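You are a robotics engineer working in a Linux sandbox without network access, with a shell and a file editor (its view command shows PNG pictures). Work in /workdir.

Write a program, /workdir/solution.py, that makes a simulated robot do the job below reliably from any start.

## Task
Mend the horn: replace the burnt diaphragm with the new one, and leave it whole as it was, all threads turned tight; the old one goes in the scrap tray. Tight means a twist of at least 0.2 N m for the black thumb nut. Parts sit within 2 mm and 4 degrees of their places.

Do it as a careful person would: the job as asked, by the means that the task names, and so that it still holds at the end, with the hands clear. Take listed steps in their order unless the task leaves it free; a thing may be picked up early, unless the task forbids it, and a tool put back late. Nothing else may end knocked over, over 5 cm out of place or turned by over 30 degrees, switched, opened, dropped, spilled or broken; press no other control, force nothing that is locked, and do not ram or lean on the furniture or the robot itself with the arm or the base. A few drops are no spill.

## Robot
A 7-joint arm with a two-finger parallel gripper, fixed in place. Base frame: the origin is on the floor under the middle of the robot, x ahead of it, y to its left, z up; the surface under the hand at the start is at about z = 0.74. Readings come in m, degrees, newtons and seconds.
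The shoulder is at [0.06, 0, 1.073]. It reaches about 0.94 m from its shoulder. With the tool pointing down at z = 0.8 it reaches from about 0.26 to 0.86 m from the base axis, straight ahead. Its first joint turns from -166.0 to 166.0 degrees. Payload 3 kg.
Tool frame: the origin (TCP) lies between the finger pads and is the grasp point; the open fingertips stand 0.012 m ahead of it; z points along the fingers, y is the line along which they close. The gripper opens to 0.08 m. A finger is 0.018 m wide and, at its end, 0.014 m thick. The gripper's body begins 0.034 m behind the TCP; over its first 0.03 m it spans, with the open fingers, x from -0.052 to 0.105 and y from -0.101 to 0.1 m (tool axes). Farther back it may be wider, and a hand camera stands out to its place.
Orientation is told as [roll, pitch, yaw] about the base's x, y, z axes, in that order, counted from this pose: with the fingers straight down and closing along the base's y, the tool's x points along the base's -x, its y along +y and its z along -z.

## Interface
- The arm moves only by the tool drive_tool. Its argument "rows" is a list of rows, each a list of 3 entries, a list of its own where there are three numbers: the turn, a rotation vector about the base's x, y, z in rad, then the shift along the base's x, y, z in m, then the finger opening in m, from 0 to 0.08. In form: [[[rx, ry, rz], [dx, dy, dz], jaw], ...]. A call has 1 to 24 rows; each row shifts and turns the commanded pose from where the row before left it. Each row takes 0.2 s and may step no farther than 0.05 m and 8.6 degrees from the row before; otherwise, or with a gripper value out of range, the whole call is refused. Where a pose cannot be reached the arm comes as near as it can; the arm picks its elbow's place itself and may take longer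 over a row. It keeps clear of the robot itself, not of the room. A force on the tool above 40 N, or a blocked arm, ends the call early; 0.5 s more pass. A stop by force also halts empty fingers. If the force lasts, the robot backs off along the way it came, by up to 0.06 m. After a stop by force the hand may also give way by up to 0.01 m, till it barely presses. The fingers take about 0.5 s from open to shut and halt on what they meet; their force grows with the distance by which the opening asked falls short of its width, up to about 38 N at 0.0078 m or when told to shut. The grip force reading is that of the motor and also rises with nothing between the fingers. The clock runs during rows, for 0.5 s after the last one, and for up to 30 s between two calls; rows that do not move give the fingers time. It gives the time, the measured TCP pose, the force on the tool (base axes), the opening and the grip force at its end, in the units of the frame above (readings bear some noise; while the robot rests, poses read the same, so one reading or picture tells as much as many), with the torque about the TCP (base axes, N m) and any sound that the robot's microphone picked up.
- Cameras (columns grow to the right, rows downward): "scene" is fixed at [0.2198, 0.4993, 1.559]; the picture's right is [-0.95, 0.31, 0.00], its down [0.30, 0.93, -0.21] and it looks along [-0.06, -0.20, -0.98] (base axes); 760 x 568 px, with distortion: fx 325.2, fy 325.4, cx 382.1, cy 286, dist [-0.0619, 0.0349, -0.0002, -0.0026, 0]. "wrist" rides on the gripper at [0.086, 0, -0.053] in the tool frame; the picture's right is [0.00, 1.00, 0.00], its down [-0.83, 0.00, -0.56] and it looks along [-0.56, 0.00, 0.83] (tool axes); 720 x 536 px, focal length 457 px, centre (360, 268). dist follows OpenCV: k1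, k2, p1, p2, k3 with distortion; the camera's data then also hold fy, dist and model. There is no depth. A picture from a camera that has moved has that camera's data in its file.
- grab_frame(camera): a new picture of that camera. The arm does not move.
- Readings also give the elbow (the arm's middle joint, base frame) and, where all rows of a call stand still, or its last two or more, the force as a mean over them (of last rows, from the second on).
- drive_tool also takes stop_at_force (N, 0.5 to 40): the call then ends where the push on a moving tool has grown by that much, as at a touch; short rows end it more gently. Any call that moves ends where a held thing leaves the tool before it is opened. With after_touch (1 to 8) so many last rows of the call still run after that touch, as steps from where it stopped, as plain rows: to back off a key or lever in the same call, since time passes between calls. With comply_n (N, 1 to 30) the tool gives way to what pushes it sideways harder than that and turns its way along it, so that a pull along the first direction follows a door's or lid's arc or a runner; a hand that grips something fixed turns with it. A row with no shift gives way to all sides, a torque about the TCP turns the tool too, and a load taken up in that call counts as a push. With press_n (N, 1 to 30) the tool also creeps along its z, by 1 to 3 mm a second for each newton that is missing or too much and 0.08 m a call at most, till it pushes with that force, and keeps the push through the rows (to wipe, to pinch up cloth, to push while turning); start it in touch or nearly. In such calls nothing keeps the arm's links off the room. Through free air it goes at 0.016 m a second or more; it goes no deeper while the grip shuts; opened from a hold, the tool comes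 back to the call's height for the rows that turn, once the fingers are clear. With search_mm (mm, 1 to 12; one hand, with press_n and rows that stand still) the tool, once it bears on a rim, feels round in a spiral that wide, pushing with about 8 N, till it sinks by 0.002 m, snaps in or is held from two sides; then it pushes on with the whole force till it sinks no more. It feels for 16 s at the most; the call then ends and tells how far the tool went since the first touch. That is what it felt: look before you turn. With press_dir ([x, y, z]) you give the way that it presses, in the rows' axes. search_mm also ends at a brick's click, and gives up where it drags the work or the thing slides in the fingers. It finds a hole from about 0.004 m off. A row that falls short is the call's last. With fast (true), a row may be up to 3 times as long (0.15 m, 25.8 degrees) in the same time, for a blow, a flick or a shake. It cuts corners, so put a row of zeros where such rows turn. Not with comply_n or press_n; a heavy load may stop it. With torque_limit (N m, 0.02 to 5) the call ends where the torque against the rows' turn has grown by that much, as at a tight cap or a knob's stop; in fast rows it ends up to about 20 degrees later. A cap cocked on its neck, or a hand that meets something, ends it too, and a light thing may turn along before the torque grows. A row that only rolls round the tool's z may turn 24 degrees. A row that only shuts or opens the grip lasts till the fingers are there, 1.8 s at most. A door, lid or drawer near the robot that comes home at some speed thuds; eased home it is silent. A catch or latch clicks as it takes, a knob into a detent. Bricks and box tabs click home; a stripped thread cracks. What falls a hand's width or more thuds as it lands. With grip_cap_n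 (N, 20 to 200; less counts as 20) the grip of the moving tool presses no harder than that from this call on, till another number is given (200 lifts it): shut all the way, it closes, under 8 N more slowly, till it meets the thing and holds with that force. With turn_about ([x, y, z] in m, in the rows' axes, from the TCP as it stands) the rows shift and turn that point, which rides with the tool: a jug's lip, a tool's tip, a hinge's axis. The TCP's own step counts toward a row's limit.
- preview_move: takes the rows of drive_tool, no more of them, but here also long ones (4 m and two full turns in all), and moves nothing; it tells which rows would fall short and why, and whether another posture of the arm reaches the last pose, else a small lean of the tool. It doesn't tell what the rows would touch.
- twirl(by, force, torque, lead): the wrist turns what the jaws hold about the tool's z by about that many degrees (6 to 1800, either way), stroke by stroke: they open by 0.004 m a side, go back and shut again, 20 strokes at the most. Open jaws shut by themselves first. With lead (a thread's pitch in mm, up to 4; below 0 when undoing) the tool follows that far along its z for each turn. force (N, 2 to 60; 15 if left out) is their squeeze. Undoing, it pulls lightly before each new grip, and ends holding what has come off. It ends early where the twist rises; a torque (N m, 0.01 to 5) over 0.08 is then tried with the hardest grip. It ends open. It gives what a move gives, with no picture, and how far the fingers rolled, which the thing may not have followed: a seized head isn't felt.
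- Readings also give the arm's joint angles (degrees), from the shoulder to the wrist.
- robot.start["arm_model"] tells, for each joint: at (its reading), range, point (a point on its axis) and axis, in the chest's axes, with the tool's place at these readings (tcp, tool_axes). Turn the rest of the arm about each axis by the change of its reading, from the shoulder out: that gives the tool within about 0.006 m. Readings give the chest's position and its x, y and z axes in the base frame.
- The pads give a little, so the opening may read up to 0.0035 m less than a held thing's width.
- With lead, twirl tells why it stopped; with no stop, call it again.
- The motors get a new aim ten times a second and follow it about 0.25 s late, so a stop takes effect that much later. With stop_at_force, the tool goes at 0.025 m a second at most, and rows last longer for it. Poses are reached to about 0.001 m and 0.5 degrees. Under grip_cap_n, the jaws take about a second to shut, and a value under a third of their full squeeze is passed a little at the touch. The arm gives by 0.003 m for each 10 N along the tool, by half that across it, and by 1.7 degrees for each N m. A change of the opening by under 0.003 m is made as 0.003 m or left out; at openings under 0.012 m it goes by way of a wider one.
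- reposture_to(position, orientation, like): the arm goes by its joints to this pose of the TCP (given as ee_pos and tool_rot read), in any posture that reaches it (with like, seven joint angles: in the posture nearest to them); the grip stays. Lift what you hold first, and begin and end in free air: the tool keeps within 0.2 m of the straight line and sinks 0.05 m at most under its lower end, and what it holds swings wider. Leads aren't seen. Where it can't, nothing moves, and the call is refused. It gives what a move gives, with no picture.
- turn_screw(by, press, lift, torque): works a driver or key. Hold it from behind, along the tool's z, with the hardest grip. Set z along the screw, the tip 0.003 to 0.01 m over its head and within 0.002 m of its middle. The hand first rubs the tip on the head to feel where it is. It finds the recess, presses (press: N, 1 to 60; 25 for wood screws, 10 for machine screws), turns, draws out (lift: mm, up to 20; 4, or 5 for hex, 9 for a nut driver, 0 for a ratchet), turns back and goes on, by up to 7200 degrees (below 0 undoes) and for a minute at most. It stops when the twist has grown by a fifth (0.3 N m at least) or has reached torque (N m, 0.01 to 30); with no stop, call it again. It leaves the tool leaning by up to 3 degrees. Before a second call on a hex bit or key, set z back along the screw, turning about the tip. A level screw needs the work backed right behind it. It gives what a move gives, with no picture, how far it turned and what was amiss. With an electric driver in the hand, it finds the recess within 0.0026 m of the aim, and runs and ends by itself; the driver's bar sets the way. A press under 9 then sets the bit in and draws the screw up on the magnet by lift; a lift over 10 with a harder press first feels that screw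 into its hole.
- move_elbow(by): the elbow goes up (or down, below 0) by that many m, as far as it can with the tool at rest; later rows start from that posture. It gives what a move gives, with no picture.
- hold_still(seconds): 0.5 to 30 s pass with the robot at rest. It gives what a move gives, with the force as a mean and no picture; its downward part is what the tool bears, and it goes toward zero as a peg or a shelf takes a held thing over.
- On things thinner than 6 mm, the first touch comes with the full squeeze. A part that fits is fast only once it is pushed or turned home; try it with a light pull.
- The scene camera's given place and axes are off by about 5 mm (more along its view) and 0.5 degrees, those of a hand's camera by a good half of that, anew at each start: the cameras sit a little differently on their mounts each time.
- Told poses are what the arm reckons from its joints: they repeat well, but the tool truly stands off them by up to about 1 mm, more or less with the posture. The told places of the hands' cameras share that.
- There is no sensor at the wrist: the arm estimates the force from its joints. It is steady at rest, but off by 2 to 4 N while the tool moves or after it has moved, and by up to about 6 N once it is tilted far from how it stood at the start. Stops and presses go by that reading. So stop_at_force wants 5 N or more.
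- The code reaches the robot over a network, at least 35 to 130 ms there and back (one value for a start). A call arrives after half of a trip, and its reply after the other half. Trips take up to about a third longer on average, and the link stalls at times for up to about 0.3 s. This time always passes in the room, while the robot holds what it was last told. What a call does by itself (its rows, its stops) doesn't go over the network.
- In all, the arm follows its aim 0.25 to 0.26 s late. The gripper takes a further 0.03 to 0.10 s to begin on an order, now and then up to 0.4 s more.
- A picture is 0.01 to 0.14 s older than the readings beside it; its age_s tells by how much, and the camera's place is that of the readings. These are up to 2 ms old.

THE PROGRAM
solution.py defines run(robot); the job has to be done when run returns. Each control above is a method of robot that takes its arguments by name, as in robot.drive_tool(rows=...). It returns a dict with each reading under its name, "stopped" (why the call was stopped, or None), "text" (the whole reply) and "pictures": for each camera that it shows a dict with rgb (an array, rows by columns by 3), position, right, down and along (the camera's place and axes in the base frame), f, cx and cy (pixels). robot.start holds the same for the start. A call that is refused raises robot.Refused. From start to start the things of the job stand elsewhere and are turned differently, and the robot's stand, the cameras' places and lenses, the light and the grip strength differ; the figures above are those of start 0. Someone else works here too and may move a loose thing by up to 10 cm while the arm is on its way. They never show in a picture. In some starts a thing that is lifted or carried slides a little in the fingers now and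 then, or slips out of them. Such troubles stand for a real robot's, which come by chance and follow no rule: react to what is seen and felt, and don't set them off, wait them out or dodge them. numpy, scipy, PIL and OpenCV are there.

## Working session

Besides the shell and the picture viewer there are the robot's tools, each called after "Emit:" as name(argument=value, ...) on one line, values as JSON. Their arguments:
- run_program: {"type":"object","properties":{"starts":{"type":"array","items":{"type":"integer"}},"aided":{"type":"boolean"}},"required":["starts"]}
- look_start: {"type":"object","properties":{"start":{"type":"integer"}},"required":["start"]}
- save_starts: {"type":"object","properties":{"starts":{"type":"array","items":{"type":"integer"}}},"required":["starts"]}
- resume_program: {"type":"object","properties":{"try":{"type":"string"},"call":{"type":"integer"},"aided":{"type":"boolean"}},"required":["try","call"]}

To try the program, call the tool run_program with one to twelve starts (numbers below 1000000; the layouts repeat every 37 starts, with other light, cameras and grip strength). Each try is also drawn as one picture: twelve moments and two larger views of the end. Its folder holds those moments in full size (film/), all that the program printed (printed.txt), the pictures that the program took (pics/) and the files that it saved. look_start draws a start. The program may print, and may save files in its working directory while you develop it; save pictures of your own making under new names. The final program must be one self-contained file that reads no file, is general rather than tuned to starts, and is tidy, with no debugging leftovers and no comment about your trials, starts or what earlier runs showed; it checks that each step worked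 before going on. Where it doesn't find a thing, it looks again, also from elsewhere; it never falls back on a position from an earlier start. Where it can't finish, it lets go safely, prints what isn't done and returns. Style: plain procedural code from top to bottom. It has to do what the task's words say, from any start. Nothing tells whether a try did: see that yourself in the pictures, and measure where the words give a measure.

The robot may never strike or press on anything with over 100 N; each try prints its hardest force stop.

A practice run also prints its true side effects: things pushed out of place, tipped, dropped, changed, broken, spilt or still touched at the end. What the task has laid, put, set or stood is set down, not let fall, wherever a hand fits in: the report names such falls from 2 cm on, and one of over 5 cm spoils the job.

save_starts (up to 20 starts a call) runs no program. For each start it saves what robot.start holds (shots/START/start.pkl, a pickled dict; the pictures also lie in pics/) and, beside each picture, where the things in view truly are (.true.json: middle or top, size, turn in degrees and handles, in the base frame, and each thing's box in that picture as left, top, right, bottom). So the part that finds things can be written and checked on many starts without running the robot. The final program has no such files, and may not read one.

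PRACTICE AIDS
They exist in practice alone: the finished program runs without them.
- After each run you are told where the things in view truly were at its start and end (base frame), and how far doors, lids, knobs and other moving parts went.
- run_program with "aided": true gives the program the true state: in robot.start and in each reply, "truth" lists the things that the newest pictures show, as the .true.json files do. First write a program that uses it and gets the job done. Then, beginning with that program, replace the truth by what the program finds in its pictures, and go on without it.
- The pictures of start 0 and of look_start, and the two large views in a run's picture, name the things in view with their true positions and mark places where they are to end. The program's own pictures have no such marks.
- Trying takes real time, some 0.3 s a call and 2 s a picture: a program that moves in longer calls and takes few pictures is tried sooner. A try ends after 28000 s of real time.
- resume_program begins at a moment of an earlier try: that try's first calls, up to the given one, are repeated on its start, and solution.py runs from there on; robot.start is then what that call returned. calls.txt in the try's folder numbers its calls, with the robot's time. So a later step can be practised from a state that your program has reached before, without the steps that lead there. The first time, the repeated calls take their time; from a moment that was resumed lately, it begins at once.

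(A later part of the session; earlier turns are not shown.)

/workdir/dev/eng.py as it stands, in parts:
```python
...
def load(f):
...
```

```bash
cd /workdir; cat > dev/pl.py <<'E'
import sys,glob,json,numpy as np
d='/workdir/runs/'+sys.argv[1]+'/'; a,b=int(sys.argv[2]),int(sys.argv[3])
C=[l.split() for l in open(d+'calls.txt') if l[0].isdigit()]
F=sorted(glob.glob(d+'pics/*wrist.json'),key=lambda f:int(f.split('/')[-1].split('_')[0]))[1:]
k=0;out=[]
for c in C:
    s=c[0]+':'+c[1]+(' '+c[3] if c[3] not in('drive_tool','grab_frame') else '')
    if c[3]=='grab_frame':
        p=json.load(open(F[k])); k+=1
        A=np.array([[0,1,0],[-0.8263,0,-0.5633],[-0.5633,0,0.8263]]).T; ax=np.array([p['right'],p['down'],p['along']]).T@A.T
        s+=' PIC %s tcp%s\n'%(F[k-1].split('/')[-1][:-11],np.round(np.array(p['position'])-ax@[0.086,0,-0.054],3).tolist())
    if a<=int(c[0])<=b: out.append(s)
print(' '.join(out))
E
python3 dev/pl.py 036_start229 28 260
```

```text
28:45.7 PIC 034 tcp[0.606, 0.382, 0.945]
 29:48.6 30:48.7 PIC 037 tcp[0.713, 0.375, 0.944]
 31:55.8 32:57.5 33:58.5 34:58.5 PIC 042 tcp[0.434, 0.578, 0.921]
 35:59.7 36:60.7 37:61.6 38:62.6 39:64.1 40:65.1 41:66.6 42:69.2 43:70.1 44:75.8 45:76.8 46:82.5 47:83.4 48:88.8 49:89.7 50:95.3 51:96.2 52:102.0 53:103.0 54:108.7 55:109.7 56:115.4 57:116.4 58:122.1 59:123.0 60:128.4 61:129.3 62:134.6 63:135.5 64:140.9 65:141.8 66:147.5 67:148.5 68:150.0 69:151.4 70:154.7 71:155.8 72:159.8 73:159.8 PIC 095 tcp[0.268, 0.461, 0.807]
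 74:160.8 75:164.0 76:165.1 77:166.2 78:166.3 PIC 100 tcp[0.268, 0.462, 0.813]
 79:167.7 80:171.0 81:171.9 82:172.0 PIC 105 tcp[0.411, 0.502, 0.92]
 83:173.2 84:174.7 85:175.7 86:177.2 87:179.7 88:180.7 89:186.3 90:187.2 91:192.9 92:193.9 93:199.6 94:200.6 95:206.4 96:207.3 97:213.0 98:214.0 99:219.7 100:220.7 101:226.4 102:227.4 103:233.1 104:234.1 105:239.6 106:240.5 107:245.9 108:246.8 109:252.4 110:253.3 111:259.2 112:260.2 113:261.7 114:263.1 115:266.2 116:267.0 move_elbow 117:269.6 118:270.7 119:274.7 120:274.7 PIC 151 tcp[0.572, 0.394, 0.807]
 121:275.8 122:277.5 123:279.1 124:279.1 PIC 155 tcp[0.502, 0.34, 1.039]
 125:283.6 126:283.7 PIC 157 tcp[0.484, 0.424, 0.945]
 127:286.6 128:286.7 PIC 159 tcp[0.499, 0.317, 0.945]
 129:289.6 130:289.7 PIC 162 tcp[0.605, 0.313, 0.945]
 131:295.1 132:296.2 133:299.9 134:300.0 PIC 166 tcp[0.552, 0.377, 0.809]
 135:301.0 136:302.9 137:303.9 138:304.8 139:305.8 140:306.7 141:307.7 142:309.6 143:311.2 144:313.6 145:318.0 146:319.1 147:322.9 148:322.9 PIC 182 tcp[0.089, 0.564, 0.809]
 149:323.9 150:324.8 151:325.8 152:326.4 153:328.2 154:331.1 155:332.2 156:335.9 157:336.0 PIC 191 tcp[0.222, 0.409, 0.81]
 158:336.9 159:337.9 160:338.8 161:339.8 162:340.7 163:344.3 164:345.4 165:346.6 166:348.1 167:351.3 168:353.0 169:353.1 PIC 204 tcp[0.188, 0.327, 1.039]
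 170:357.2 171:357.3 PIC 206 tcp[0.136, 0.41, 0.944]
 172:360.2 173:360.3 PIC 209 tcp[0.203, 0.326, 0.946]
 174:363.2 175:363.3 PIC 211 tcp[0.297, 0.378, 0.946]
 176:368.2 177:369.8 178:369.9 PIC 214 tcp[0.428, 0.511, 0.967]
 179:372.6 180:372.7 PIC 216 tcp[0.186, 0.325, 1.038]
 181:376.7 182:376.7 PIC 218 tcp[0.136, 0.41, 0.946]
 183:379.6 184:379.7 PIC 221 tcp[0.203, 0.327, 0.946]
 185:382.6 186:382.7 PIC 223 tcp[0.296, 0.378, 0.945]
 187:387.8 188:389.0 189:392.9 190:393.0 PIC 227 tcp[0.219, 0.408, 0.807]
 191:393.9 192:394.9 193:395.8 194:396.8 195:397.7 196:399.5 197:400.4 198:401.4 199:402.7 200:404.2 201:406.4 202:408.1 203:409.1 204:410.6 205:410.7 PIC 243 tcp[0.255, 0.488, 1.038]
 206:415.5 207:415.5 PIC 245 tcp[0.44, 0.673, 0.945]
 208:418.5 209:418.6 PIC 247 tcp[0.484, 0.577, 0.946]
 210:421.5 211:421.6 PIC 250 tcp[0.577, 0.592, 0.944]
 212:426.0 213:426.1 PIC 252 tcp[0.365, 0.523, 1.038]
 214:431.2 215:431.2 PIC 254 tcp[0.362, 0.422, 1.132]
 216:434.8 217:434.9 PIC 256 tcp[0.182, 0.504, 1.131]
 218:438.9 219:439.0 PIC 258 tcp[0.498, 0.277, 1.131]
 220:443.9 221:443.9 PIC 261 tcp[0.694, 0.35, 0.945]
 222:446.9 223:446.9 PIC 263 tcp[0.68, 0.243, 0.946]
 224:449.9 225:450.0 PIC 265 tcp[0.782, 0.211, 0.944]
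 226:457.6 227:459.1 228:459.2 PIC 268 tcp[-0.016, 0.514, 1.132]
 229:464.4 230:464.5 PIC 270 tcp[0.571, 0.093, 1.132]
 231:468.8 232:468.8 PIC 273 tcp[0.28, 0.308, 1.132]
 233:471.9 234:471.9 PIC 275 tcp[0.149, 0.368, 1.131]
 235:476.6 236:476.7 PIC 277 tcp[0.463, 0.638, 0.945]
 237:479.6 238:479.7 PIC 279 tcp[0.503, 0.539, 0.945]
 239:482.6 240:482.6 PIC 281 tcp[0.607, 0.56, 0.945]
 241:487.8 242:488.7 move_elbow 243:490.4 244:490.4 PIC 285 tcp[0.38, 0.202, 1.131]
 245:495.8 246:495.9 PIC 288 tcp[0.004, 0.375, 1.132]
 247:500.4 248:500.4 PIC 290 tcp[0.433, 0.067, 1.132]
 249:506.3 250:506.3 PIC 292 tcp[0.195, 0.547, 0.946]
 251:509.3 252:509.3 PIC 294 tcp[0.263, 0.463, 0.946]
 253:512.3 254:512.3 PIC 296 tcp[0.355, 0.512, 0.945]
 255:517.6 256:518.4 move_elbow 257:522.6 258:522.6 PIC 301 tcp[0.571, 0.364, 0.945]
 259:525.6 260:525.6 PIC 303 tcp[0.567, 0.257, 0.946]
```

```bash
cd /workdir; cat > dev/mont.py <<'E'
import cv2,numpy as np,sys
d='/workdir/runs/'+sys.argv[1]+'/pics/'
ims=[]
for n in sys.argv[2:]:
    im=cv2.imread(d+'%s_wrist.png'%n); im=(255*(im/255)**0.7).astype('u1'); im=cv2.resize(im,None,fx=.6,fy=.6); cv2.putText(im,n,(5,20),0,.6,(0,255,255),2); ims.append(im)
while len(ims)%3: ims.append(ims[0]*0)
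cv2.imwrite('/workdir/view/a.png',np.vstack([np.hstack(ims[i:i+3]) for i in range(0,len(ims),3)]))
E
python3 dev/mont.py 036_start229 151 159 166 182 191 209 221 227 243
```

```text
(no output)
```

View /workdir/view/a.png

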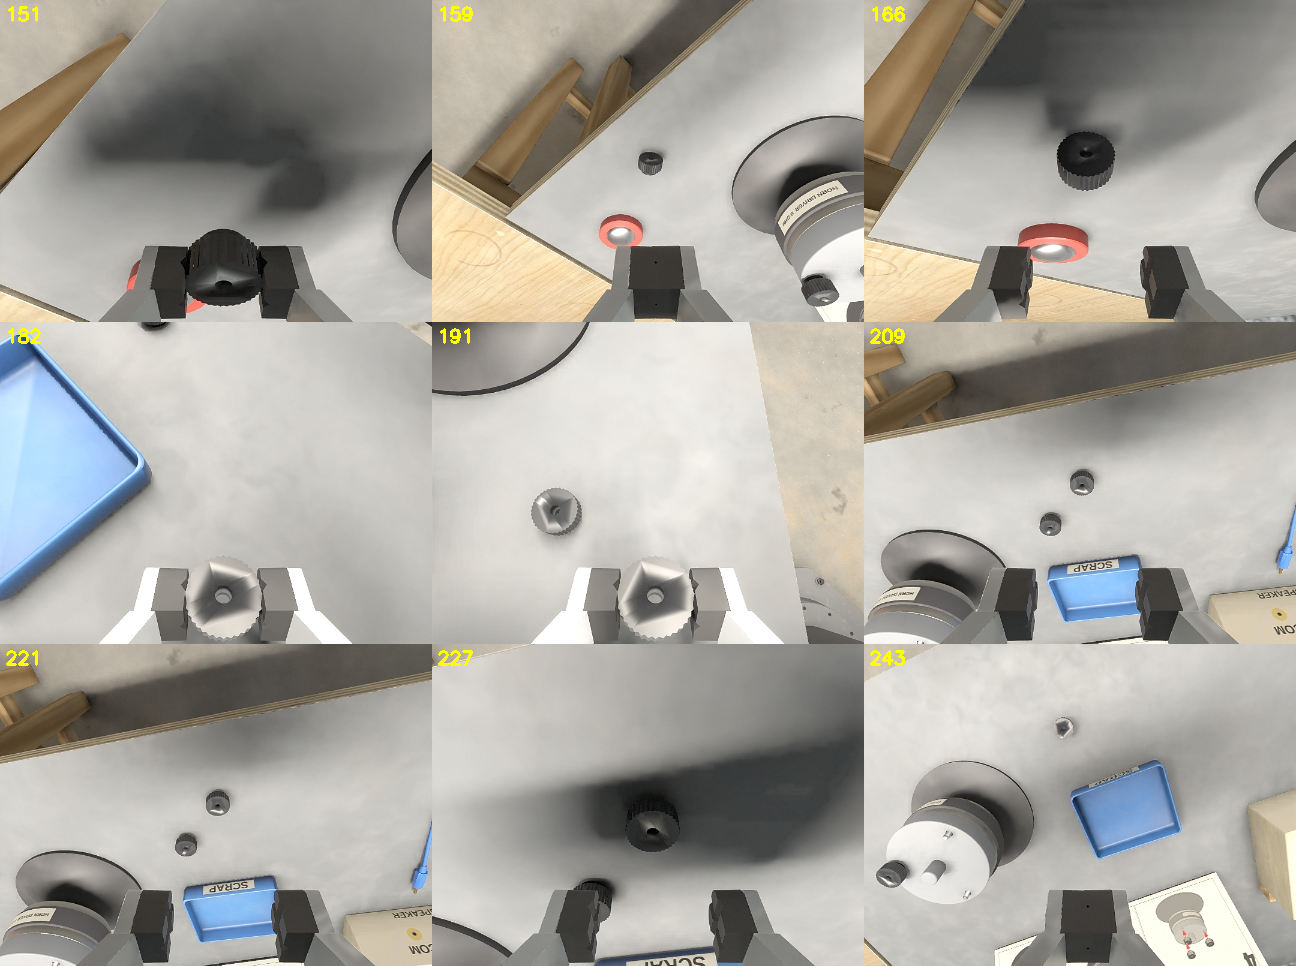

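```bash
cd /workdir; python3 dev/pl.py 036_start234 60 236 | cut -c1-250 | tail -14; for f in runs/03[1-7]*/log.txt; do grep -B4 'did not come to rest\|does not go on\|met something' $f | grep -v 'truth\|PIC\|^--' | sed -e 's/ T\[[^]]*\]//' -e 's/(the readings.*//' | cut -c1-215 | sed "s/^/${f:5:12} /"; done
```

```text
60:130.1 61:131.2 62:137.0 63:138.1 64:143.9 65:145.0 66:150.8 67:151.9 68:157.7 69:158.8 70:160.4 71:162.0 72:164.9 73:166.8 74:168.0 75:172.1 76:172.2 PIC 099 tcp[0.089, 0.581, 0.806]
 77:173.3 78:174.3 79:175.4 80:176.4 81:180.1 82:181.4 83:182.7 84:182.9 PIC 108 tcp[0.089, 0.58, 0.807]
 85:184.3 86:187.2 87:188.2 88:188.3 PIC 113 tcp[0.331, 0.625, 0.92]
 89:189.6 90:191.3 91:192.3 92:193.4 93:194.5 94:195.5 95:196.6 96:198.2 97:201.1 98:202.1 99:207.8 100:208.8 101:214.5 102:215.5 103:221.1 104:222.2 105:227.9 106:229.0 107:234.7 108:235.7 109:241.2 110:242.2 111:247.9 112:248.9 113:254.7 114:255.7 
 130:297.6 131:298.7 132:302.4 133:303.6 134:304.9 135:305.0 PIC 168 tcp[0.038, 0.637, 0.806]
 136:306.7 137:310.5 138:312.3 139:312.5 PIC 173 tcp[0.404, 0.592, 0.92]
 140:313.8 141:314.8 142:315.9 143:316.9 144:318.0 145:319.6 146:320.7 147:321.7 148:322.8 149:323.9 150:325.5 151:328.2 152:329.2 153:334.8 154:335.9 155:341.4 156:342.5 157:348.3 158:349.4 159:355.4 160:356.5 161:362.4 162:363.4 163:369.1 164:370.1
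 185:427.1 186:430.6 187:431.9 188:433.1 189:433.3 PIC 229 tcp[0.05, 0.518, 0.806]
 190:435.2 191:438.1 192:441.7 193:442.8 194:442.9 PIC 234 tcp[0.377, 0.629, 0.92]
 195:444.2 196:445.3 197:446.3 198:448.4 199:449.4 200:450.5 201:451.6 202:453.0 203:456.7 204:457.9 205:460.4 206:461.6 207:464.5 208:464.6 PIC 249 tcp[0.197, 0.533, 0.829]
 209:465.8 210:466.8 211:467.9 212:469.0 213:470.0 214:472.4 215:474.2 216:475.5 217:476.7 218:478.0 219:479.2 220:480.4 221:481.7 222:482.9 223:484.2 224:485.6 225:486.7 226:487.9 227:489.1 228:490.2 229:491.4 230:492.5 231:493.7 232:495.0 233:496.1
033_start220   held thumb nut 0.7721 84 [8.2236, -0.1732, 11.0068] [-50.5322, 0.3302, -27.0035] -5.97e-06
033_start220    drive 2 {} t1669.9 p[0.5857, 0.4477, 0.7879] r[0.5, -32.3, 20.0] F[0.7, 2.6, -0.3] w0.0242 g52 J[61, 47, -21, 111, -1, -5, 32]  
033_start220    drive 16 {'stop_at_force': 6} t1673.1 p[0.5919, 0.4457, 0.7686] r[0.9, -33.0, 19.3] F[-1.0, 2.4, 0.2] w0.0242 g52 J[61, 50, -21, 109, 0, -7, 32] stopped in row 14: the arm was blocked (forearm on something outsid
033_start220   touch True [6.0461, -1.8836, 10.2336]
033_start220  TROUBLE the thumb nut did not come to rest on its place
033_start222    drive 7 {} t559.3 p[0.3564, 0.3864, 0.9259] r[0.1, -9.8, 62.4] F[2.1, -0.1, -1.1] w0.0570 g47 J[41, 0, 10, 146, 4, 24, -13]  
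033_start222    drive 13 {} t562.6 p[0.1078, 0.5045, 0.9263] r[0.9, 59.9, 115.2] F[-0.9, 0.4, -1.2] w0.0570 g47 J[73, 42, 24, 86, -29, 114, -9]  
033_start222    drive 3 {} t563.8 p[0.1087, 0.5052, 0.8699] r[-0.2, 59.9, 114.7] F[-1.2, 0.1, -1.2] w0.0570 g47 J[74, 47, 23, 86, -31, 110, -7]  
033_start222    drive 11 {'stop_at_force': 9} t566.0 p[0.1081, 0.5052, 0.8479] r[-0.1, 59.9, 114.8] F[-2.1, -1.1, -2.1] w0.0570 g47 J[74, 49, 23, 86, -31, 108, -6] stopped in row 8: the force on the tool changed by as much as wa
033_start222  TROUBLE the hand met something on its way down
033_start222    drive 7 {} t570.1 p[0.1069, 0.5045, 0.9264] r[0.1, 59.9, 145.0] F[-3.4, 1.2, -1.8] w0.0570 g47 J[74, 33, 29, 104, -48, 102, -23]  
033_start222    drive 3 {} t571.3 p[0.1078, 0.5042, 0.8701] r[-0.7, 60.2, 143.8] F[-4.6, -0.4, -1.7] w0.0566 g45 J[75, 39, 27, 103, -49, 99, -19]  
033_start222    elbow t572.4 p[0.1077, 0.5042, 0.8701] r[-0.7, 60.2, 143.8] F[-3.3, 0.7, -1.5] w0.0566 g45 J[81, 37, 20, 103, -46, 97, -21]  
033_start222    drive 11 {'stop_at_force': 9} t574.8 p[0.1079, 0.5039, 0.8436] r[-0.7, 60.0, 143.8] F[-2.6, -0.5, -1.7] w0.0566 g45 J[81, 40, 19, 102, -47, 95, -19] stopped in row 9: the force on the tool changed by as much as w
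033_start222  TROUBLE the hand met something on its way down
033_start222  set down burnt diaphragm [0.1442, 0.5078, 0.7409] 50 60 -110.5 2.087
033_start222    drive 4 {} t578.3 p[0.1438, 0.5092, 0.9261] r[0.1, 59.6, 131.0] F[-4.0, -0.2, -0.8] w0.0566 g45 J[78, 35, 18, 96, -39, 105, -22]  
033_start222    drive 3 {} t579.5 p[0.1432, 0.5086, 0.8705] r[0.3, 60.2, 131.0] F[-3.1, -1.2, -1.3] w0.0566 g45 J[78, 41, 18, 95, -40, 102, -19]  
033_start222    drive 11 {'stop_at_force': 9} t581.7 p[0.1434, 0.5086, 0.8483] r[0.3, 60.1, 131.0] F[-0.8, 0.1, -0.3] w0.0566 g46 J[78, 44, 17, 94, -40, 100, -18] stopped in row 8: the force on the tool changed by as much as was
033_start222  TROUBLE the hand met something on its way down
033_start222    drive 2 {} t766.8 p[0.6264, 0.2724, 0.7943] r[-1.4, -36.2, 156.6] F[1.3, -2.5, -0.1] w0.0566 g46 J[4, 52, 18, 82, 10, 73, -142]  
033_start222    drive 2 {} t767.8 p[0.6262, 0.2723, 0.7951] r[-1.8, -36.5, 156.8] F[1.5, -1.9, -0.1] w0.0566 g46 J[4, 53, 19, 82, 10, 73, -142]  
033_start222    drive 16 {'stop_at_force': 6} t771.6 p[0.628, 0.2714, 0.7588] r[-1.7, -36.6, 156.8] F[1.4, -2.6, 4.3] w0.0566 g47 J[4, 57, 18, 80, 9, 71, -143]  
033_start222   touch False [1.6304, -1.1063, -5.9787]
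033_start222  TROUBLE the burnt diaphragm did not come to rest on its place
033_start222    drive 2 {} t787.6 p[0.4554, 0.2897, 0.795] r[-1.8, -36.1, 107.4] F[0.6, -1.7, -0.4] w0.0566 g47 J[2, 26, 28, 136, 64, 25, -140]  
033_start222    drive 2 {} t788.7 p[0.4554, 0.2898, 0.795] r[-1.2, -36.1, 106.6] F[0.9, -0.8, -0.3] w0.0566 g48 J[2, 26, 28, 136, 64, 25, -139]  
033_start222    drive 16 {'stop_at_force': 6} t792.5 p[0.4561, 0.2898, 0.7576] r[-1.4, -35.8, 106.8] F[0.3, -0.8, 4.0] w0.0566 g47 J[2, 33, 28, 133, 66, 21, -144]  
033_start222   touch False [0.5259, 0.1455, -7.2794]
033_start222  TROUBLE the burnt diaphragm did not come to rest on its place
033_start222    drive 2 {} t808.2 p[0.7615, 0.2773, 0.7946] r[-1.4, -35.8, 42.3] F[-1.6, -0.6, -0.4] w0.0566 g46 J[11, 52, 15, 94, 40, 1, -64]  
033_start222    drive 2 {} t809.2 p[0.7615, 0.2772, 0.7945] r[-1.4, -35.8, 42.3] F[-1.7, -0.6, -0.6] w0.0566 g46 J[11, 52, 15, 94, 40, 1, -64]  
033_start222    drive 16 {'stop_at_force': 6} t813.1 p[0.762, 0.2774, 0.7575] r[-1.4, -35.9, 42.3] F[-1.6, 0.3, 1.9] w0.0566 g47 J[10, 58, 17, 91, 39, -1, -66]  
033_start222   touch False [0.3611, 0.2666, -7.3794]
033_start222  TROUBLE the burnt diaphragm did not come to rest on its place
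037_start230    drive 16 {'stop_at_force': 6} t604.3 p[0.5623, 0.5756, 0.8752] r[0.0, -0.5, 61.7] F[0.8, -2.5, -0.8] w0.0162 g50 J[52, 52, -5, 67, 4, 59, -15] stopped in row 16: the force on the tool changed by as much as was as
037_start230   first touch [0.4293, 0.5287, 2.9393]
037_start230    drive 24 {'press_n': 8, 'search_mm': 4} t621.5 p[0.5625, 0.5752, 0.8752] r[0.3, -0.2, 62.7] F[4.3, -1.1, 4.9] w0.0162 g50 J[51, 52, -3, 67, 3, 60, -15]  
037_start230 searched [0.6293, 0.1287, 2.9393]
037_start230  TROUBLE the cover does not go on
```

```bash
cd /workdir; ls runs/036_start234/pics | grep wrist.png | sort -n | tr '\n' ' '; python3 dev/mont.py 036_start234 099 108 113 $(ls runs/036_start234/pics | grep wrist.png | sort -n | awk -F_ '$1>113 && $1<168{print $1}') 168 $(ls runs/036_start234/pics | grep wrist.png | sort -n | awk -F_ '$1>173 && $1<229{print $1}') 229 234 249
```

```text
000_wrist.png 003_wrist.png 007_wrist.png 010_wrist.png 012_wrist.png 015_wrist.png 024_wrist.png 026_wrist.png 028_wrist.png 032_wrist.png 035_wrist.png 037_wrist.png 042_wrist.png 099_wrist.png 108_wrist.png 113_wrist.png 162_wrist.png 168_wrist.png 173_wrist.png 224_wrist.png 229_wrist.png 234_wrist.png 249_wrist.png 
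```

View /workdir/view/a.png

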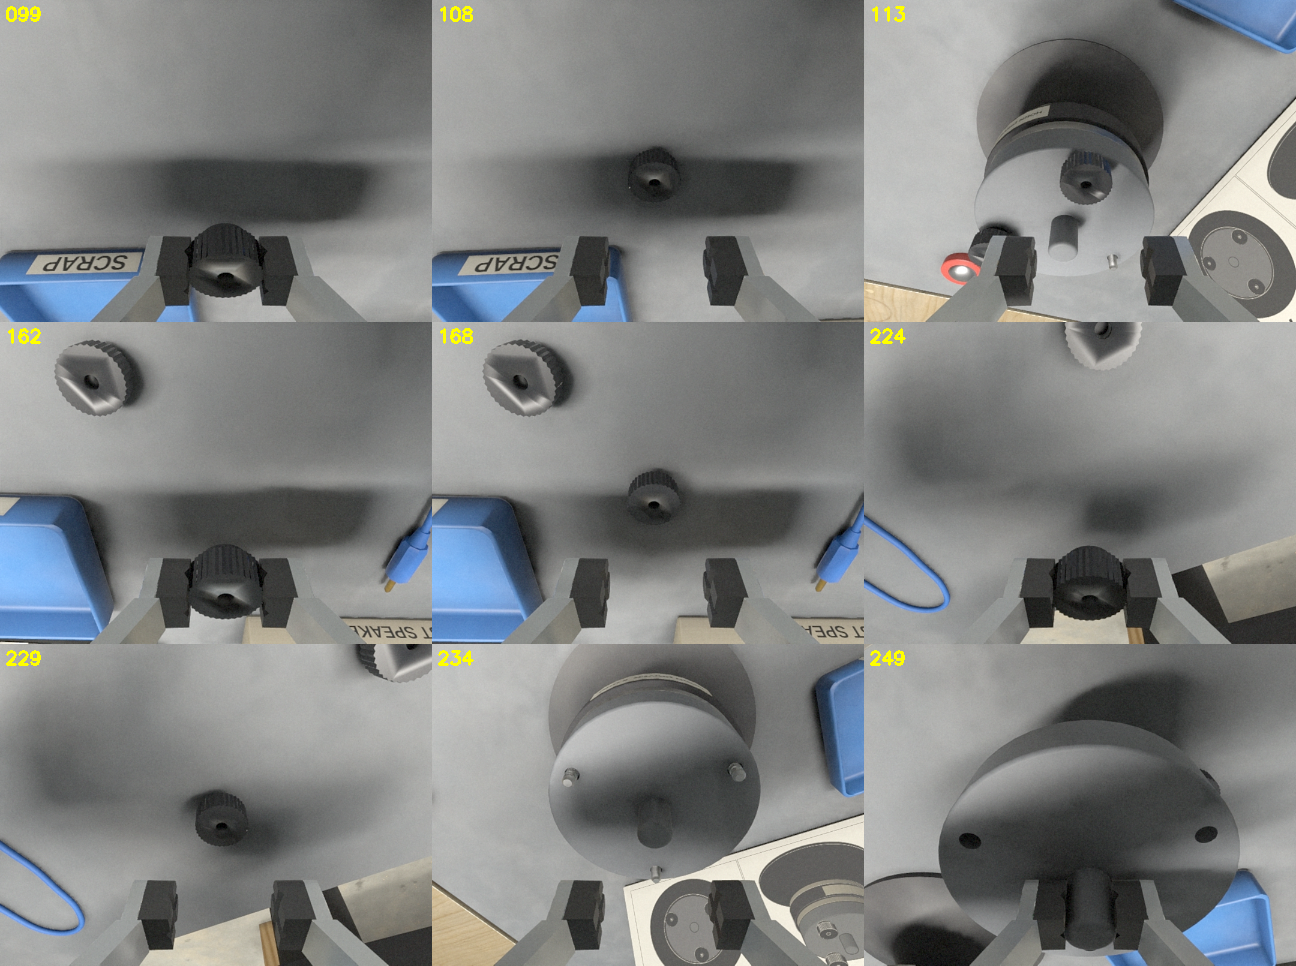

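```bash
cd /workdir; grep -B14 -A22 'TROUBLE the cover does not go on' runs/037_start230/log.txt | sed -e 's/ T\[[^]]*\]//' -e 's/(the readings.*//' -e 's/nut\[.*//' | cut -c1-190; python3 dev/pl.py 036_start230 225 420 | sed -e 's/[0-9]*:[0-9.]* \([0-9]*:[0-9.]* PIC\)/\1/' | awk '{n=NF; printf "%s %s %s %s %s %s (%d calls)\n",$(n-5),$(n-4),$(n-3),$(n-2),$(n-1),$n,n-5}'
```

```text
   drive 2 {} t592.0 p[0.3777, 0.4838, 0.7775] r[-0.2, -0.3, 66.8] F[2.4, -0.4, -1.0] w0.0399 g0 J[60, 33, -3, 119, 4, 26, -12]  
   drive 3 {} t593.6 p[0.3776, 0.4837, 0.7777] r[-0.2, -0.3, 66.8] F[2.5, -0.9, 0.4] w0.0162 g50 J[60, 33, -3, 119, 4, 26, -12]  
   drive 5 {'stop_at_force': 15} t595.2 p[0.3778, 0.484, 0.79] r[-0.2, -0.3, 66.8] F[2.1, -2.0, -3.8] w0.0162 g50 J[60, 32, -3, 120, 3, 27, -12]  
   drive 6 {} t597.0 p[0.3778, 0.4838, 0.9258] r[-0.2, -0.3, 66.8] F[2.2, -2.4, -2.8] w0.0162 g50 J[60, 15, -3, 120, 1, 43, -10]  
   drive 9 {} t599.4 p[0.5623, 0.5754, 0.9304] r[-0.1, 0.1, 58.8] F[2.6, -0.9, -4.6] w0.0165 g50 J[52, 48, -6, 65, 5, 66, -12]  
    PIC 36 held cover
      truth horn[0.562, 0.575, 0.802] y19 t0; diap[0.562, 0.575, 0.841] y-86 t0; cove[0.563, 0.575, 0.912] y17 t1; 
  held cover 0.7734 293 [0.2437, 0.2687, 39.7596] [-0.4637, -0.0941, -57.2938] -2.391
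  horn 0.9097 166 [-0.322, -0.0456, 0.0836]
   drive 2 {} t600.5 p[0.5617, 0.5751, 0.907] r[0.0, -0.4, 61.7] F[1.5, -2.3, -1.8] w0.0165 g50 J[52, 49, -5, 67, 4, 62, -15]  
   drive 16 {'stop_at_force': 6} t604.3 p[0.5623, 0.5756, 0.8752] r[0.0, -0.5, 61.7] F[0.8, -2.5, -0.8] w0.0162 g50 J[52, 52, -5, 67, 4, 59, -15] stopped in row 16: the force on the tool cha
  first touch [0.4293, 0.5287, 2.9393]
   drive 24 {'press_n': 8, 'search_mm': 4} t621.5 p[0.5625, 0.5752, 0.8752] r[0.3, -0.2, 62.7] F[4.3, -1.1, 4.9] w0.0162 g50 J[51, 52, -3, 67, 3, 60, -15]  
searched [0.6293, 0.1287, 2.9393]
 TROUBLE the cover does not go on
   drive 3 {} t622.7 p[0.5615, 0.5754, 0.9207] r[0.3, -0.2, 62.8] F[2.1, -1.9, -2.7] w0.0162 g50 J[51, 49, -3, 66, 3, 64, -15]  
   drive 2 {} t623.7 p[0.561, 0.575, 0.9345] r[0.3, -0.1, 61.8] F[2.7, -2.1, -2.8] w0.0162 g50 J[51, 48, -3, 66, 3, 65, -14]  
    PIC 37 held cover
      truth horn[0.562, 0.575, 0.802] y19 t0; diap[0.562, 0.575, 0.841] y-86 t0; cove[0.562, 0.574, 0.913] y19 t0; 
  held cover 0.8226 296 [0.1531, -0.0945, 42.6176] [-0.1147, 0.3275, -57.2947] -0.8803
  horn 0.9029 156 [-0.2256, -0.136, 0.1548]
   drive 2 {} t624.8 p[0.5625, 0.5749, 0.9094] r[0.3, -0.1, 62.3] F[1.8, -2.3, -2.4] w0.0162 g50 J[50, 49, -3, 66, 3, 63, -14]  
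   drive 2 {} t625.8 p[0.5614, 0.5752, 0.9093] r[0.3, -0.2, 62.8] F[0.9, -2.5, -2.3] w0.0162 g50 J[50, 49, -3, 66, 3, 63, -15]  
   drive 16 {'stop_at_force': 6} t629.8 p[0.5615, 0.5752, 0.8754] r[0.3, -0.1, 62.8] F[2.1, -2.2, 0.0] w0.0162 g50 J[50, 52, -2, 67, 3, 60, -15] stopped in row 16: the force on the tool chan
  first touch [-0.1666, 0.1078, 0.2823]
   drive 2 {} t631.0 p[0.5615, 0.5752, 0.8754] r[0.3, -0.1, 62.8] F[2.3, -2.5, 0.8] w0.0273 g0 J[50, 52, -2, 67, 3, 60, -15]  
   drive 3 {} t632.1 p[0.5616, 0.5752, 0.925] r[0.3, -0.1, 62.8] F[2.1, -2.8, -1.1] w0.0273 g0 J[50, 48, -2, 66, 2, 65, -15]  
    PIC 38 held None
      truth horn[0.562, 0.575, 0.801] y19 t0; diap[0.562, 0.575, 0.841] y-86 t0; cove[0.562, 0.575, 0.854] y20 t0; 
mounted cover 0.7837 [-0.1245, 0.0513, -0.0545] [-0.1088, 0.0239, 57.2957]
  horn 0.713 567 [-0.0243, 0.0907, -0.0549]
  horn turn 0.5796 0.6996 219 -0.4487
== tighten nut 1 632.1
 state call 315
 pick thumb nut [0.2699, 0.5349, 0.7405] [0.0, 0.0, 1.0] -10 0 0.01399
   drive 10 {} t635.1 p[0.2698, 0.5341, 0.9257] r[-0.3, -0.3, 58.5] F[1.5, -2.1, -0.4] w0.0402 g0 J[66, 15, 2, 121, -1, 42, 11]  
   drive 3 {} t636.3 p[0.27, 0.5351, 0.8709] r[0.1, 0.3, 58.5] F[1.2, -0.6, -1.0] w0.0402 g0 J[68, 21, 0, 121, 0, 37, 10]  
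238:495.2 PIC 279 tcp[0.277, 0.646, 0.811] (15 calls)
245:504.0 PIC 287 tcp[0.276, 0.644, 0.81] (6 calls)
249:511.7 PIC 291 tcp[0.251, 0.561, 1.067] (3 calls)
253:522.4 PIC 295 tcp[0.73, 0.477, 0.806] (3 calls)
268:540.5 PIC 311 tcp[0.653, 0.424, 1.038] (14 calls)
270:545.0 PIC 313 tcp[0.653, 0.511, 0.945] (1 calls)
272:548.1 PIC 315 tcp[0.682, 0.422, 0.944] (1 calls)
274:551.2 PIC 318 tcp[0.746, 0.388, 0.945] (1 calls)
278:563.5 PIC 322 tcp[0.737, 0.476, 0.807] (3 calls)
293:588.7 PIC 338 tcp[0.125, 0.572, 0.806] (14 calls)
302:599.8 PIC 347 tcp[0.125, 0.572, 0.806] (8 calls)
307:610.2 PIC 352 tcp[0.13, 0.575, 0.805] (4 calls)
320:628.7 PIC 366 tcp[0.563, 0.575, 0.91] (12 calls)
329:638.7 PIC 375 tcp[0.563, 0.574, 0.898] (8 calls)
334:646.1 PIC 381 tcp[0.38, 0.483, 0.829] (4 calls)
344:659.6 PIC 391 tcp[0.562, 0.575, 0.932] (9 calls)
349:667.0 PIC 396 tcp[0.379, 0.484, 0.838] (4 calls)
354:674.4 PIC 401 tcp[0.379, 0.483, 0.839] (4 calls)
357:678.0 PIC 404 tcp[0.545, 0.554, 0.966] (2 calls)
359:680.5 PIC 407 tcp[0.33, 0.409, 1.039] (1 calls)
361:685.5 PIC 409 tcp[0.298, 0.503, 0.945] (1 calls)
363:688.6 PIC 411 tcp[0.346, 0.408, 0.946] (1 calls)
365:691.7 PIC 413 tcp[0.449, 0.438, 0.946] (1 calls)
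369:699.9 PIC 417 tcp[0.379, 0.484, 0.829] (3 calls)
379:713.5 PIC 427 tcp[0.563, 0.574, 0.933] (9 calls)
388:724.6 PIC 437 tcp[0.563, 0.574, 0.921] (8 calls)
393:733.7 PIC 442 tcp[0.272, 0.535, 0.807] (4 calls)
410:755.2 PIC 460 tcp[0.549, 0.619, 0.921] (16 calls)
415:761.0 416:763.6 417:764.6 418:770.4 419:776.1 420:781.7 (5 calls)
```

```bash
cd /workdir; python3 dev/pl.py 036_start230 379 560 | cut -c1-600; cat runs/036_start230/printed.txt
```

```text
379:713.5 PIC 427 tcp[0.563, 0.574, 0.933]
 380:714.6 381:715.6 382:716.6 383:717.5 384:718.5 385:722.3 386:723.3 387:724.5 388:724.6 PIC 437 tcp[0.563, 0.574, 0.921]
 389:725.8 390:728.4 391:729.6 392:733.6 393:733.7 PIC 442 tcp[0.272, 0.535, 0.807]
 394:734.8 395:735.8 396:736.7 397:737.7 398:738.7 399:740.5 400:741.5 401:742.5 402:743.5 403:744.5 404:745.7 405:747.3 406:749.3 407:752.1 408:754.1 409:755.1 410:755.2 PIC 460 tcp[0.549, 0.619, 0.921]
 411:756.6 412:757.6 413:758.6 414:759.6 415:761.0 416:763.6 417:764.6 418:770.4 419:776.1 420:781.7 421:787.1 422:792.9 423:798.3 424:804.0 425:809.8 426:815.2 427:816.8 428:818.0 429:819.0 430:821.8 431:825.4 432:826.4 433:826.5 PIC 484 tcp[0.549, 0.617, 0.92]
 434:827.7 435:829.3 436:830.3 437:831.9 438:858.5 twirl 439:859.5 440:860.7 441:863.5 442:865.9 443:866.9 444:867.0 PIC 496 tcp[0.547, 0.621, 0.921]
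 445:868.3 446:869.3 447:870.3 448:871.3 449:872.3 450:873.9 451:874.9 452:875.8 453:876.8 454:877.8 455:879.4 456:947.9 twirl 457:948.9 458:950.1 459:951.1 460:953.9 461:958.1 462:959.1 463:960.2 move_elbow 464:960.3 PIC 517 tcp[0.546, 0.622, 0.921]
 465:961.5 466:963.1 467:964.1 468:965.5 469:1032.9 twirl 470:1033.9 471:1035.1 472:1036.5 473:1036.6 PIC 527 tcp[0.547, 0.621, 0.921]
 474:1037.8 475:1039.2 476:1040.2 477:1041.2 478:1042.2 479:1043.1 480:1045.0 481:1109.1 twirl 482:1110.0 483:1111.2 484:1112.2 485:1114.8 486:1115.8 487:1115.9 PIC 542 tcp[0.546, 0.621, 0.919]
 488:1117.2 489:1118.2 490:1119.2 491:1120.2 492:1121.2 493:1122.8 494:1123.9 495:1125.4 496:1127.0 497:1128.6 498:1130.2 499:1131.8 500:1133.4 501:1135.0 502:1136.2 503:1137.4 504:1137.5 PIC 559 tcp[0.545, 0.622, 0.921]
 505:1138.5 506:1141.2 507:1142.3 508:1146.3 509:1146.4 PIC 564 tcp[0.264, 0.46, 0.807]
 510:1147.5 511:1148.5 512:1149.4 513:1150.4 514:1151.4 515:1153.0 516:1154.0 517:1155.6 518:1157.2 519:1159.2 520:1162.2 521:1163.8 522:1164.9 523:1166.0 move_elbow 524:1166.1 PIC 579 tcp[0.531, 0.544, 0.92]
 525:1167.5 526:1169.0 527:1171.6 528:1172.6 529:1178.4 530:1184.2 531:1189.9 532:1195.7 533:1201.5 534:1207.2 535:1213.0 536:1218.8 537:1224.6 538:1226.2 539:1227.4 540:1230.4 541:1234.0 542:1235.0 543:1235.1 PIC 600 tcp[0.53, 0.543, 0.92]
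 544:1236.3 545:1237.5 546:1239.0 547:1240.0 548:1241.0 549:1242.0 550:1243.0 551:1244.0 552:1245.4 553:1308.2 twirl 554:1309.1 555:1310.3 556:1312.2 557:1313.1 558:1313.2 PIC 616 tcp[0.53, 0.543, 0.921]
 559:1314.5 560:1315.5
Setback: the new diaphragm slipped out of the fingers.
Setback: the cover has shifted in the fingers.
Setback: the arm fell short: None.
Setback: the horn had to be looked for again.
The horn is mended.
```

```bash
cd /workdir; cat > solution.py <<'E'
def run(robot):
    r=robot.start; print(r['ee_pos'],r['contact_force'])
    for d in (3,1.5,1.5,1.5,1.5,1.5,1.5,1.5):
        r=robot.drive_tool(rows=[[[0,0,0],[0,0,d/1e3],0.0],[[0,0,0],[0,0,0],0.0]]); print(d,r['ee_pos'],r['contact_force'],r['stopped'])
E
```

```text
(no output)
```

Emit:
resume_program(try="036_start227", call=45)

```text
start 227: the program ran to its end; ended at 91 s after 8 calls; force stops 0; side effects: hd nut2 is still touched; picture: runs/041_start227/film.png
truly, at the start (base frame, m): horn driver middle [0.536, 0.451, 0.801], turned 51.0 degrees; diaphragm middle [0.754, 0.504, 0.749], turned 65.0 degrees; driver cover middle [0.536, 0.451, 0.854], turned 51.0 degrees; black thumb nut middle [0.5, 0.479, 0.862], turned 51.0 degrees; black thumb nut middle [0.529, 0.405, 0.862], turned 51.0 degrees; black thumb nut middle [0.578, 0.468, 0.862], turned 51.0 degrees; scrap tray top [0.33, 0.55, 0.744], turned 0.0 degrees; scrap tray middle [0.33, 0.55, 0.752], turned 0.0 degrees
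truly, at the end (base frame, m): horn driver middle [0.537, 0.452, 0.805], turned 51.0 degrees; driver cover middle [0.535, 0.451, 0.857], turned 51.0 degrees; black thumb nut middle [0.499, 0.48, 0.864], turned 51.0 degrees; black thumb nut middle [0.528, 0.406, 0.865], turned 52.0 degrees; black thumb nut middle [0.578, 0.468, 0.868], turned -130.0 degrees; scrap tray top [0.33, 0.55, 0.744], turned 0.0 degrees; scrap tray middle [0.33, 0.55, 0.752], turned 0.0 degrees; horn driver leaflet middle [0.596, 0.779, 0.873], turned 16.0 degrees
[0.5789, 0.4676, 0.8712] [-0.4, -3.5, 3.7]
3 [0.5789, 0.4676, 0.8712] [1.1, -1.0, -3.2] None
1.5 [0.5789, 0.4676, 0.8712] [0.7, -0.8, -8.5] None
1.5 [0.5789, 0.4676, 0.8712] [0.3, -1.0, -12.4] None
1.5 [0.5787, 0.4674, 0.8715] [-0.3, -1.2, -17.5] None
1.5 [0.5778, 0.4678, 0.872] [-2.3, -2.3, -19.4] None
1.5 [0.578, 0.4682, 0.8731] [-3.0, -2.6, -20.5] None
1.5 [0.578, 0.4679, 0.8743] [-3.0, -3.4, -20.3] None
1.5 [0.5778, 0.4678, 0.8758] [-2.7, -3.0, -20.7] None
```

Emit:
resume_program(try="036_start227", call=65)

```text
start 227: the program ran to its end; ended at 158 s after 8 calls; force stops 0; side effects: hd nut2 is still touched; picture: runs/042_start227/film.png
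truly, at the start (base frame, m): horn driver middle [0.536, 0.451, 0.801], turned 51.0 degrees; diaphragm middle [0.754, 0.504, 0.749], turned 65.0 degrees; driver cover middle [0.536, 0.451, 0.854], turned 51.0 degrees; black thumb nut middle [0.5, 0.479, 0.862], turned 51.0 degrees; black thumb nut middle [0.529, 0.405, 0.862], turned 51.0 degrees; black thumb nut middle [0.578, 0.468, 0.862], turned 51.0 degrees; scrap tray top [0.33, 0.55, 0.744], turned 0.0 degrees; scrap tray middle [0.33, 0.55, 0.752], turned 0.0 degrees
truly, at the end (base frame, m): horn driver middle [0.537, 0.451, 0.801], turned 52.0 degrees; driver cover middle [0.537, 0.451, 0.854], turned 52.0 degrees; black thumb nut middle [0.501, 0.48, 0.862], turned 52.0 degrees; black thumb nut middle [0.531, 0.406, 0.862], turned 52.0 degrees; black thumb nut middle [0.577, 0.468, 0.882], turned -131.0 degrees; scrap tray top [0.33, 0.55, 0.744], turned 0.0 degrees; scrap tray middle [0.33, 0.55, 0.752], turned 0.0 degrees; horn driver leaflet middle [0.596, 0.779, 0.873], turned 16.0 degrees
[0.5817, 0.4677, 0.8773] [6.7, 1.9, -0.1]
3 [0.5791, 0.4686, 0.8786] [0.2, -0.2, -0.5] None
1.5 [0.5791, 0.4684, 0.8795] [0.1, -0.4, -0.4] None
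1.5 [0.5791, 0.468, 0.8816] [0.1, -1.1, -0.5] None
1.5 [0.5794, 0.468, 0.8828] [-0.2, -1.1, -1.0] None
1.5 [0.5793, 0.4681, 0.8838] [0.1, -0.9, -0.9] None
1.5 [0.5793, 0.4681, 0.8862] [0.3, -0.4, -0.7] None
1.5 [0.5793, 0.4682, 0.887] [0.0, -0.1, -0.9] None
1.5 [0.5793, 0.468, 0.8889] [0.2, 0.1, -0.6] None
```

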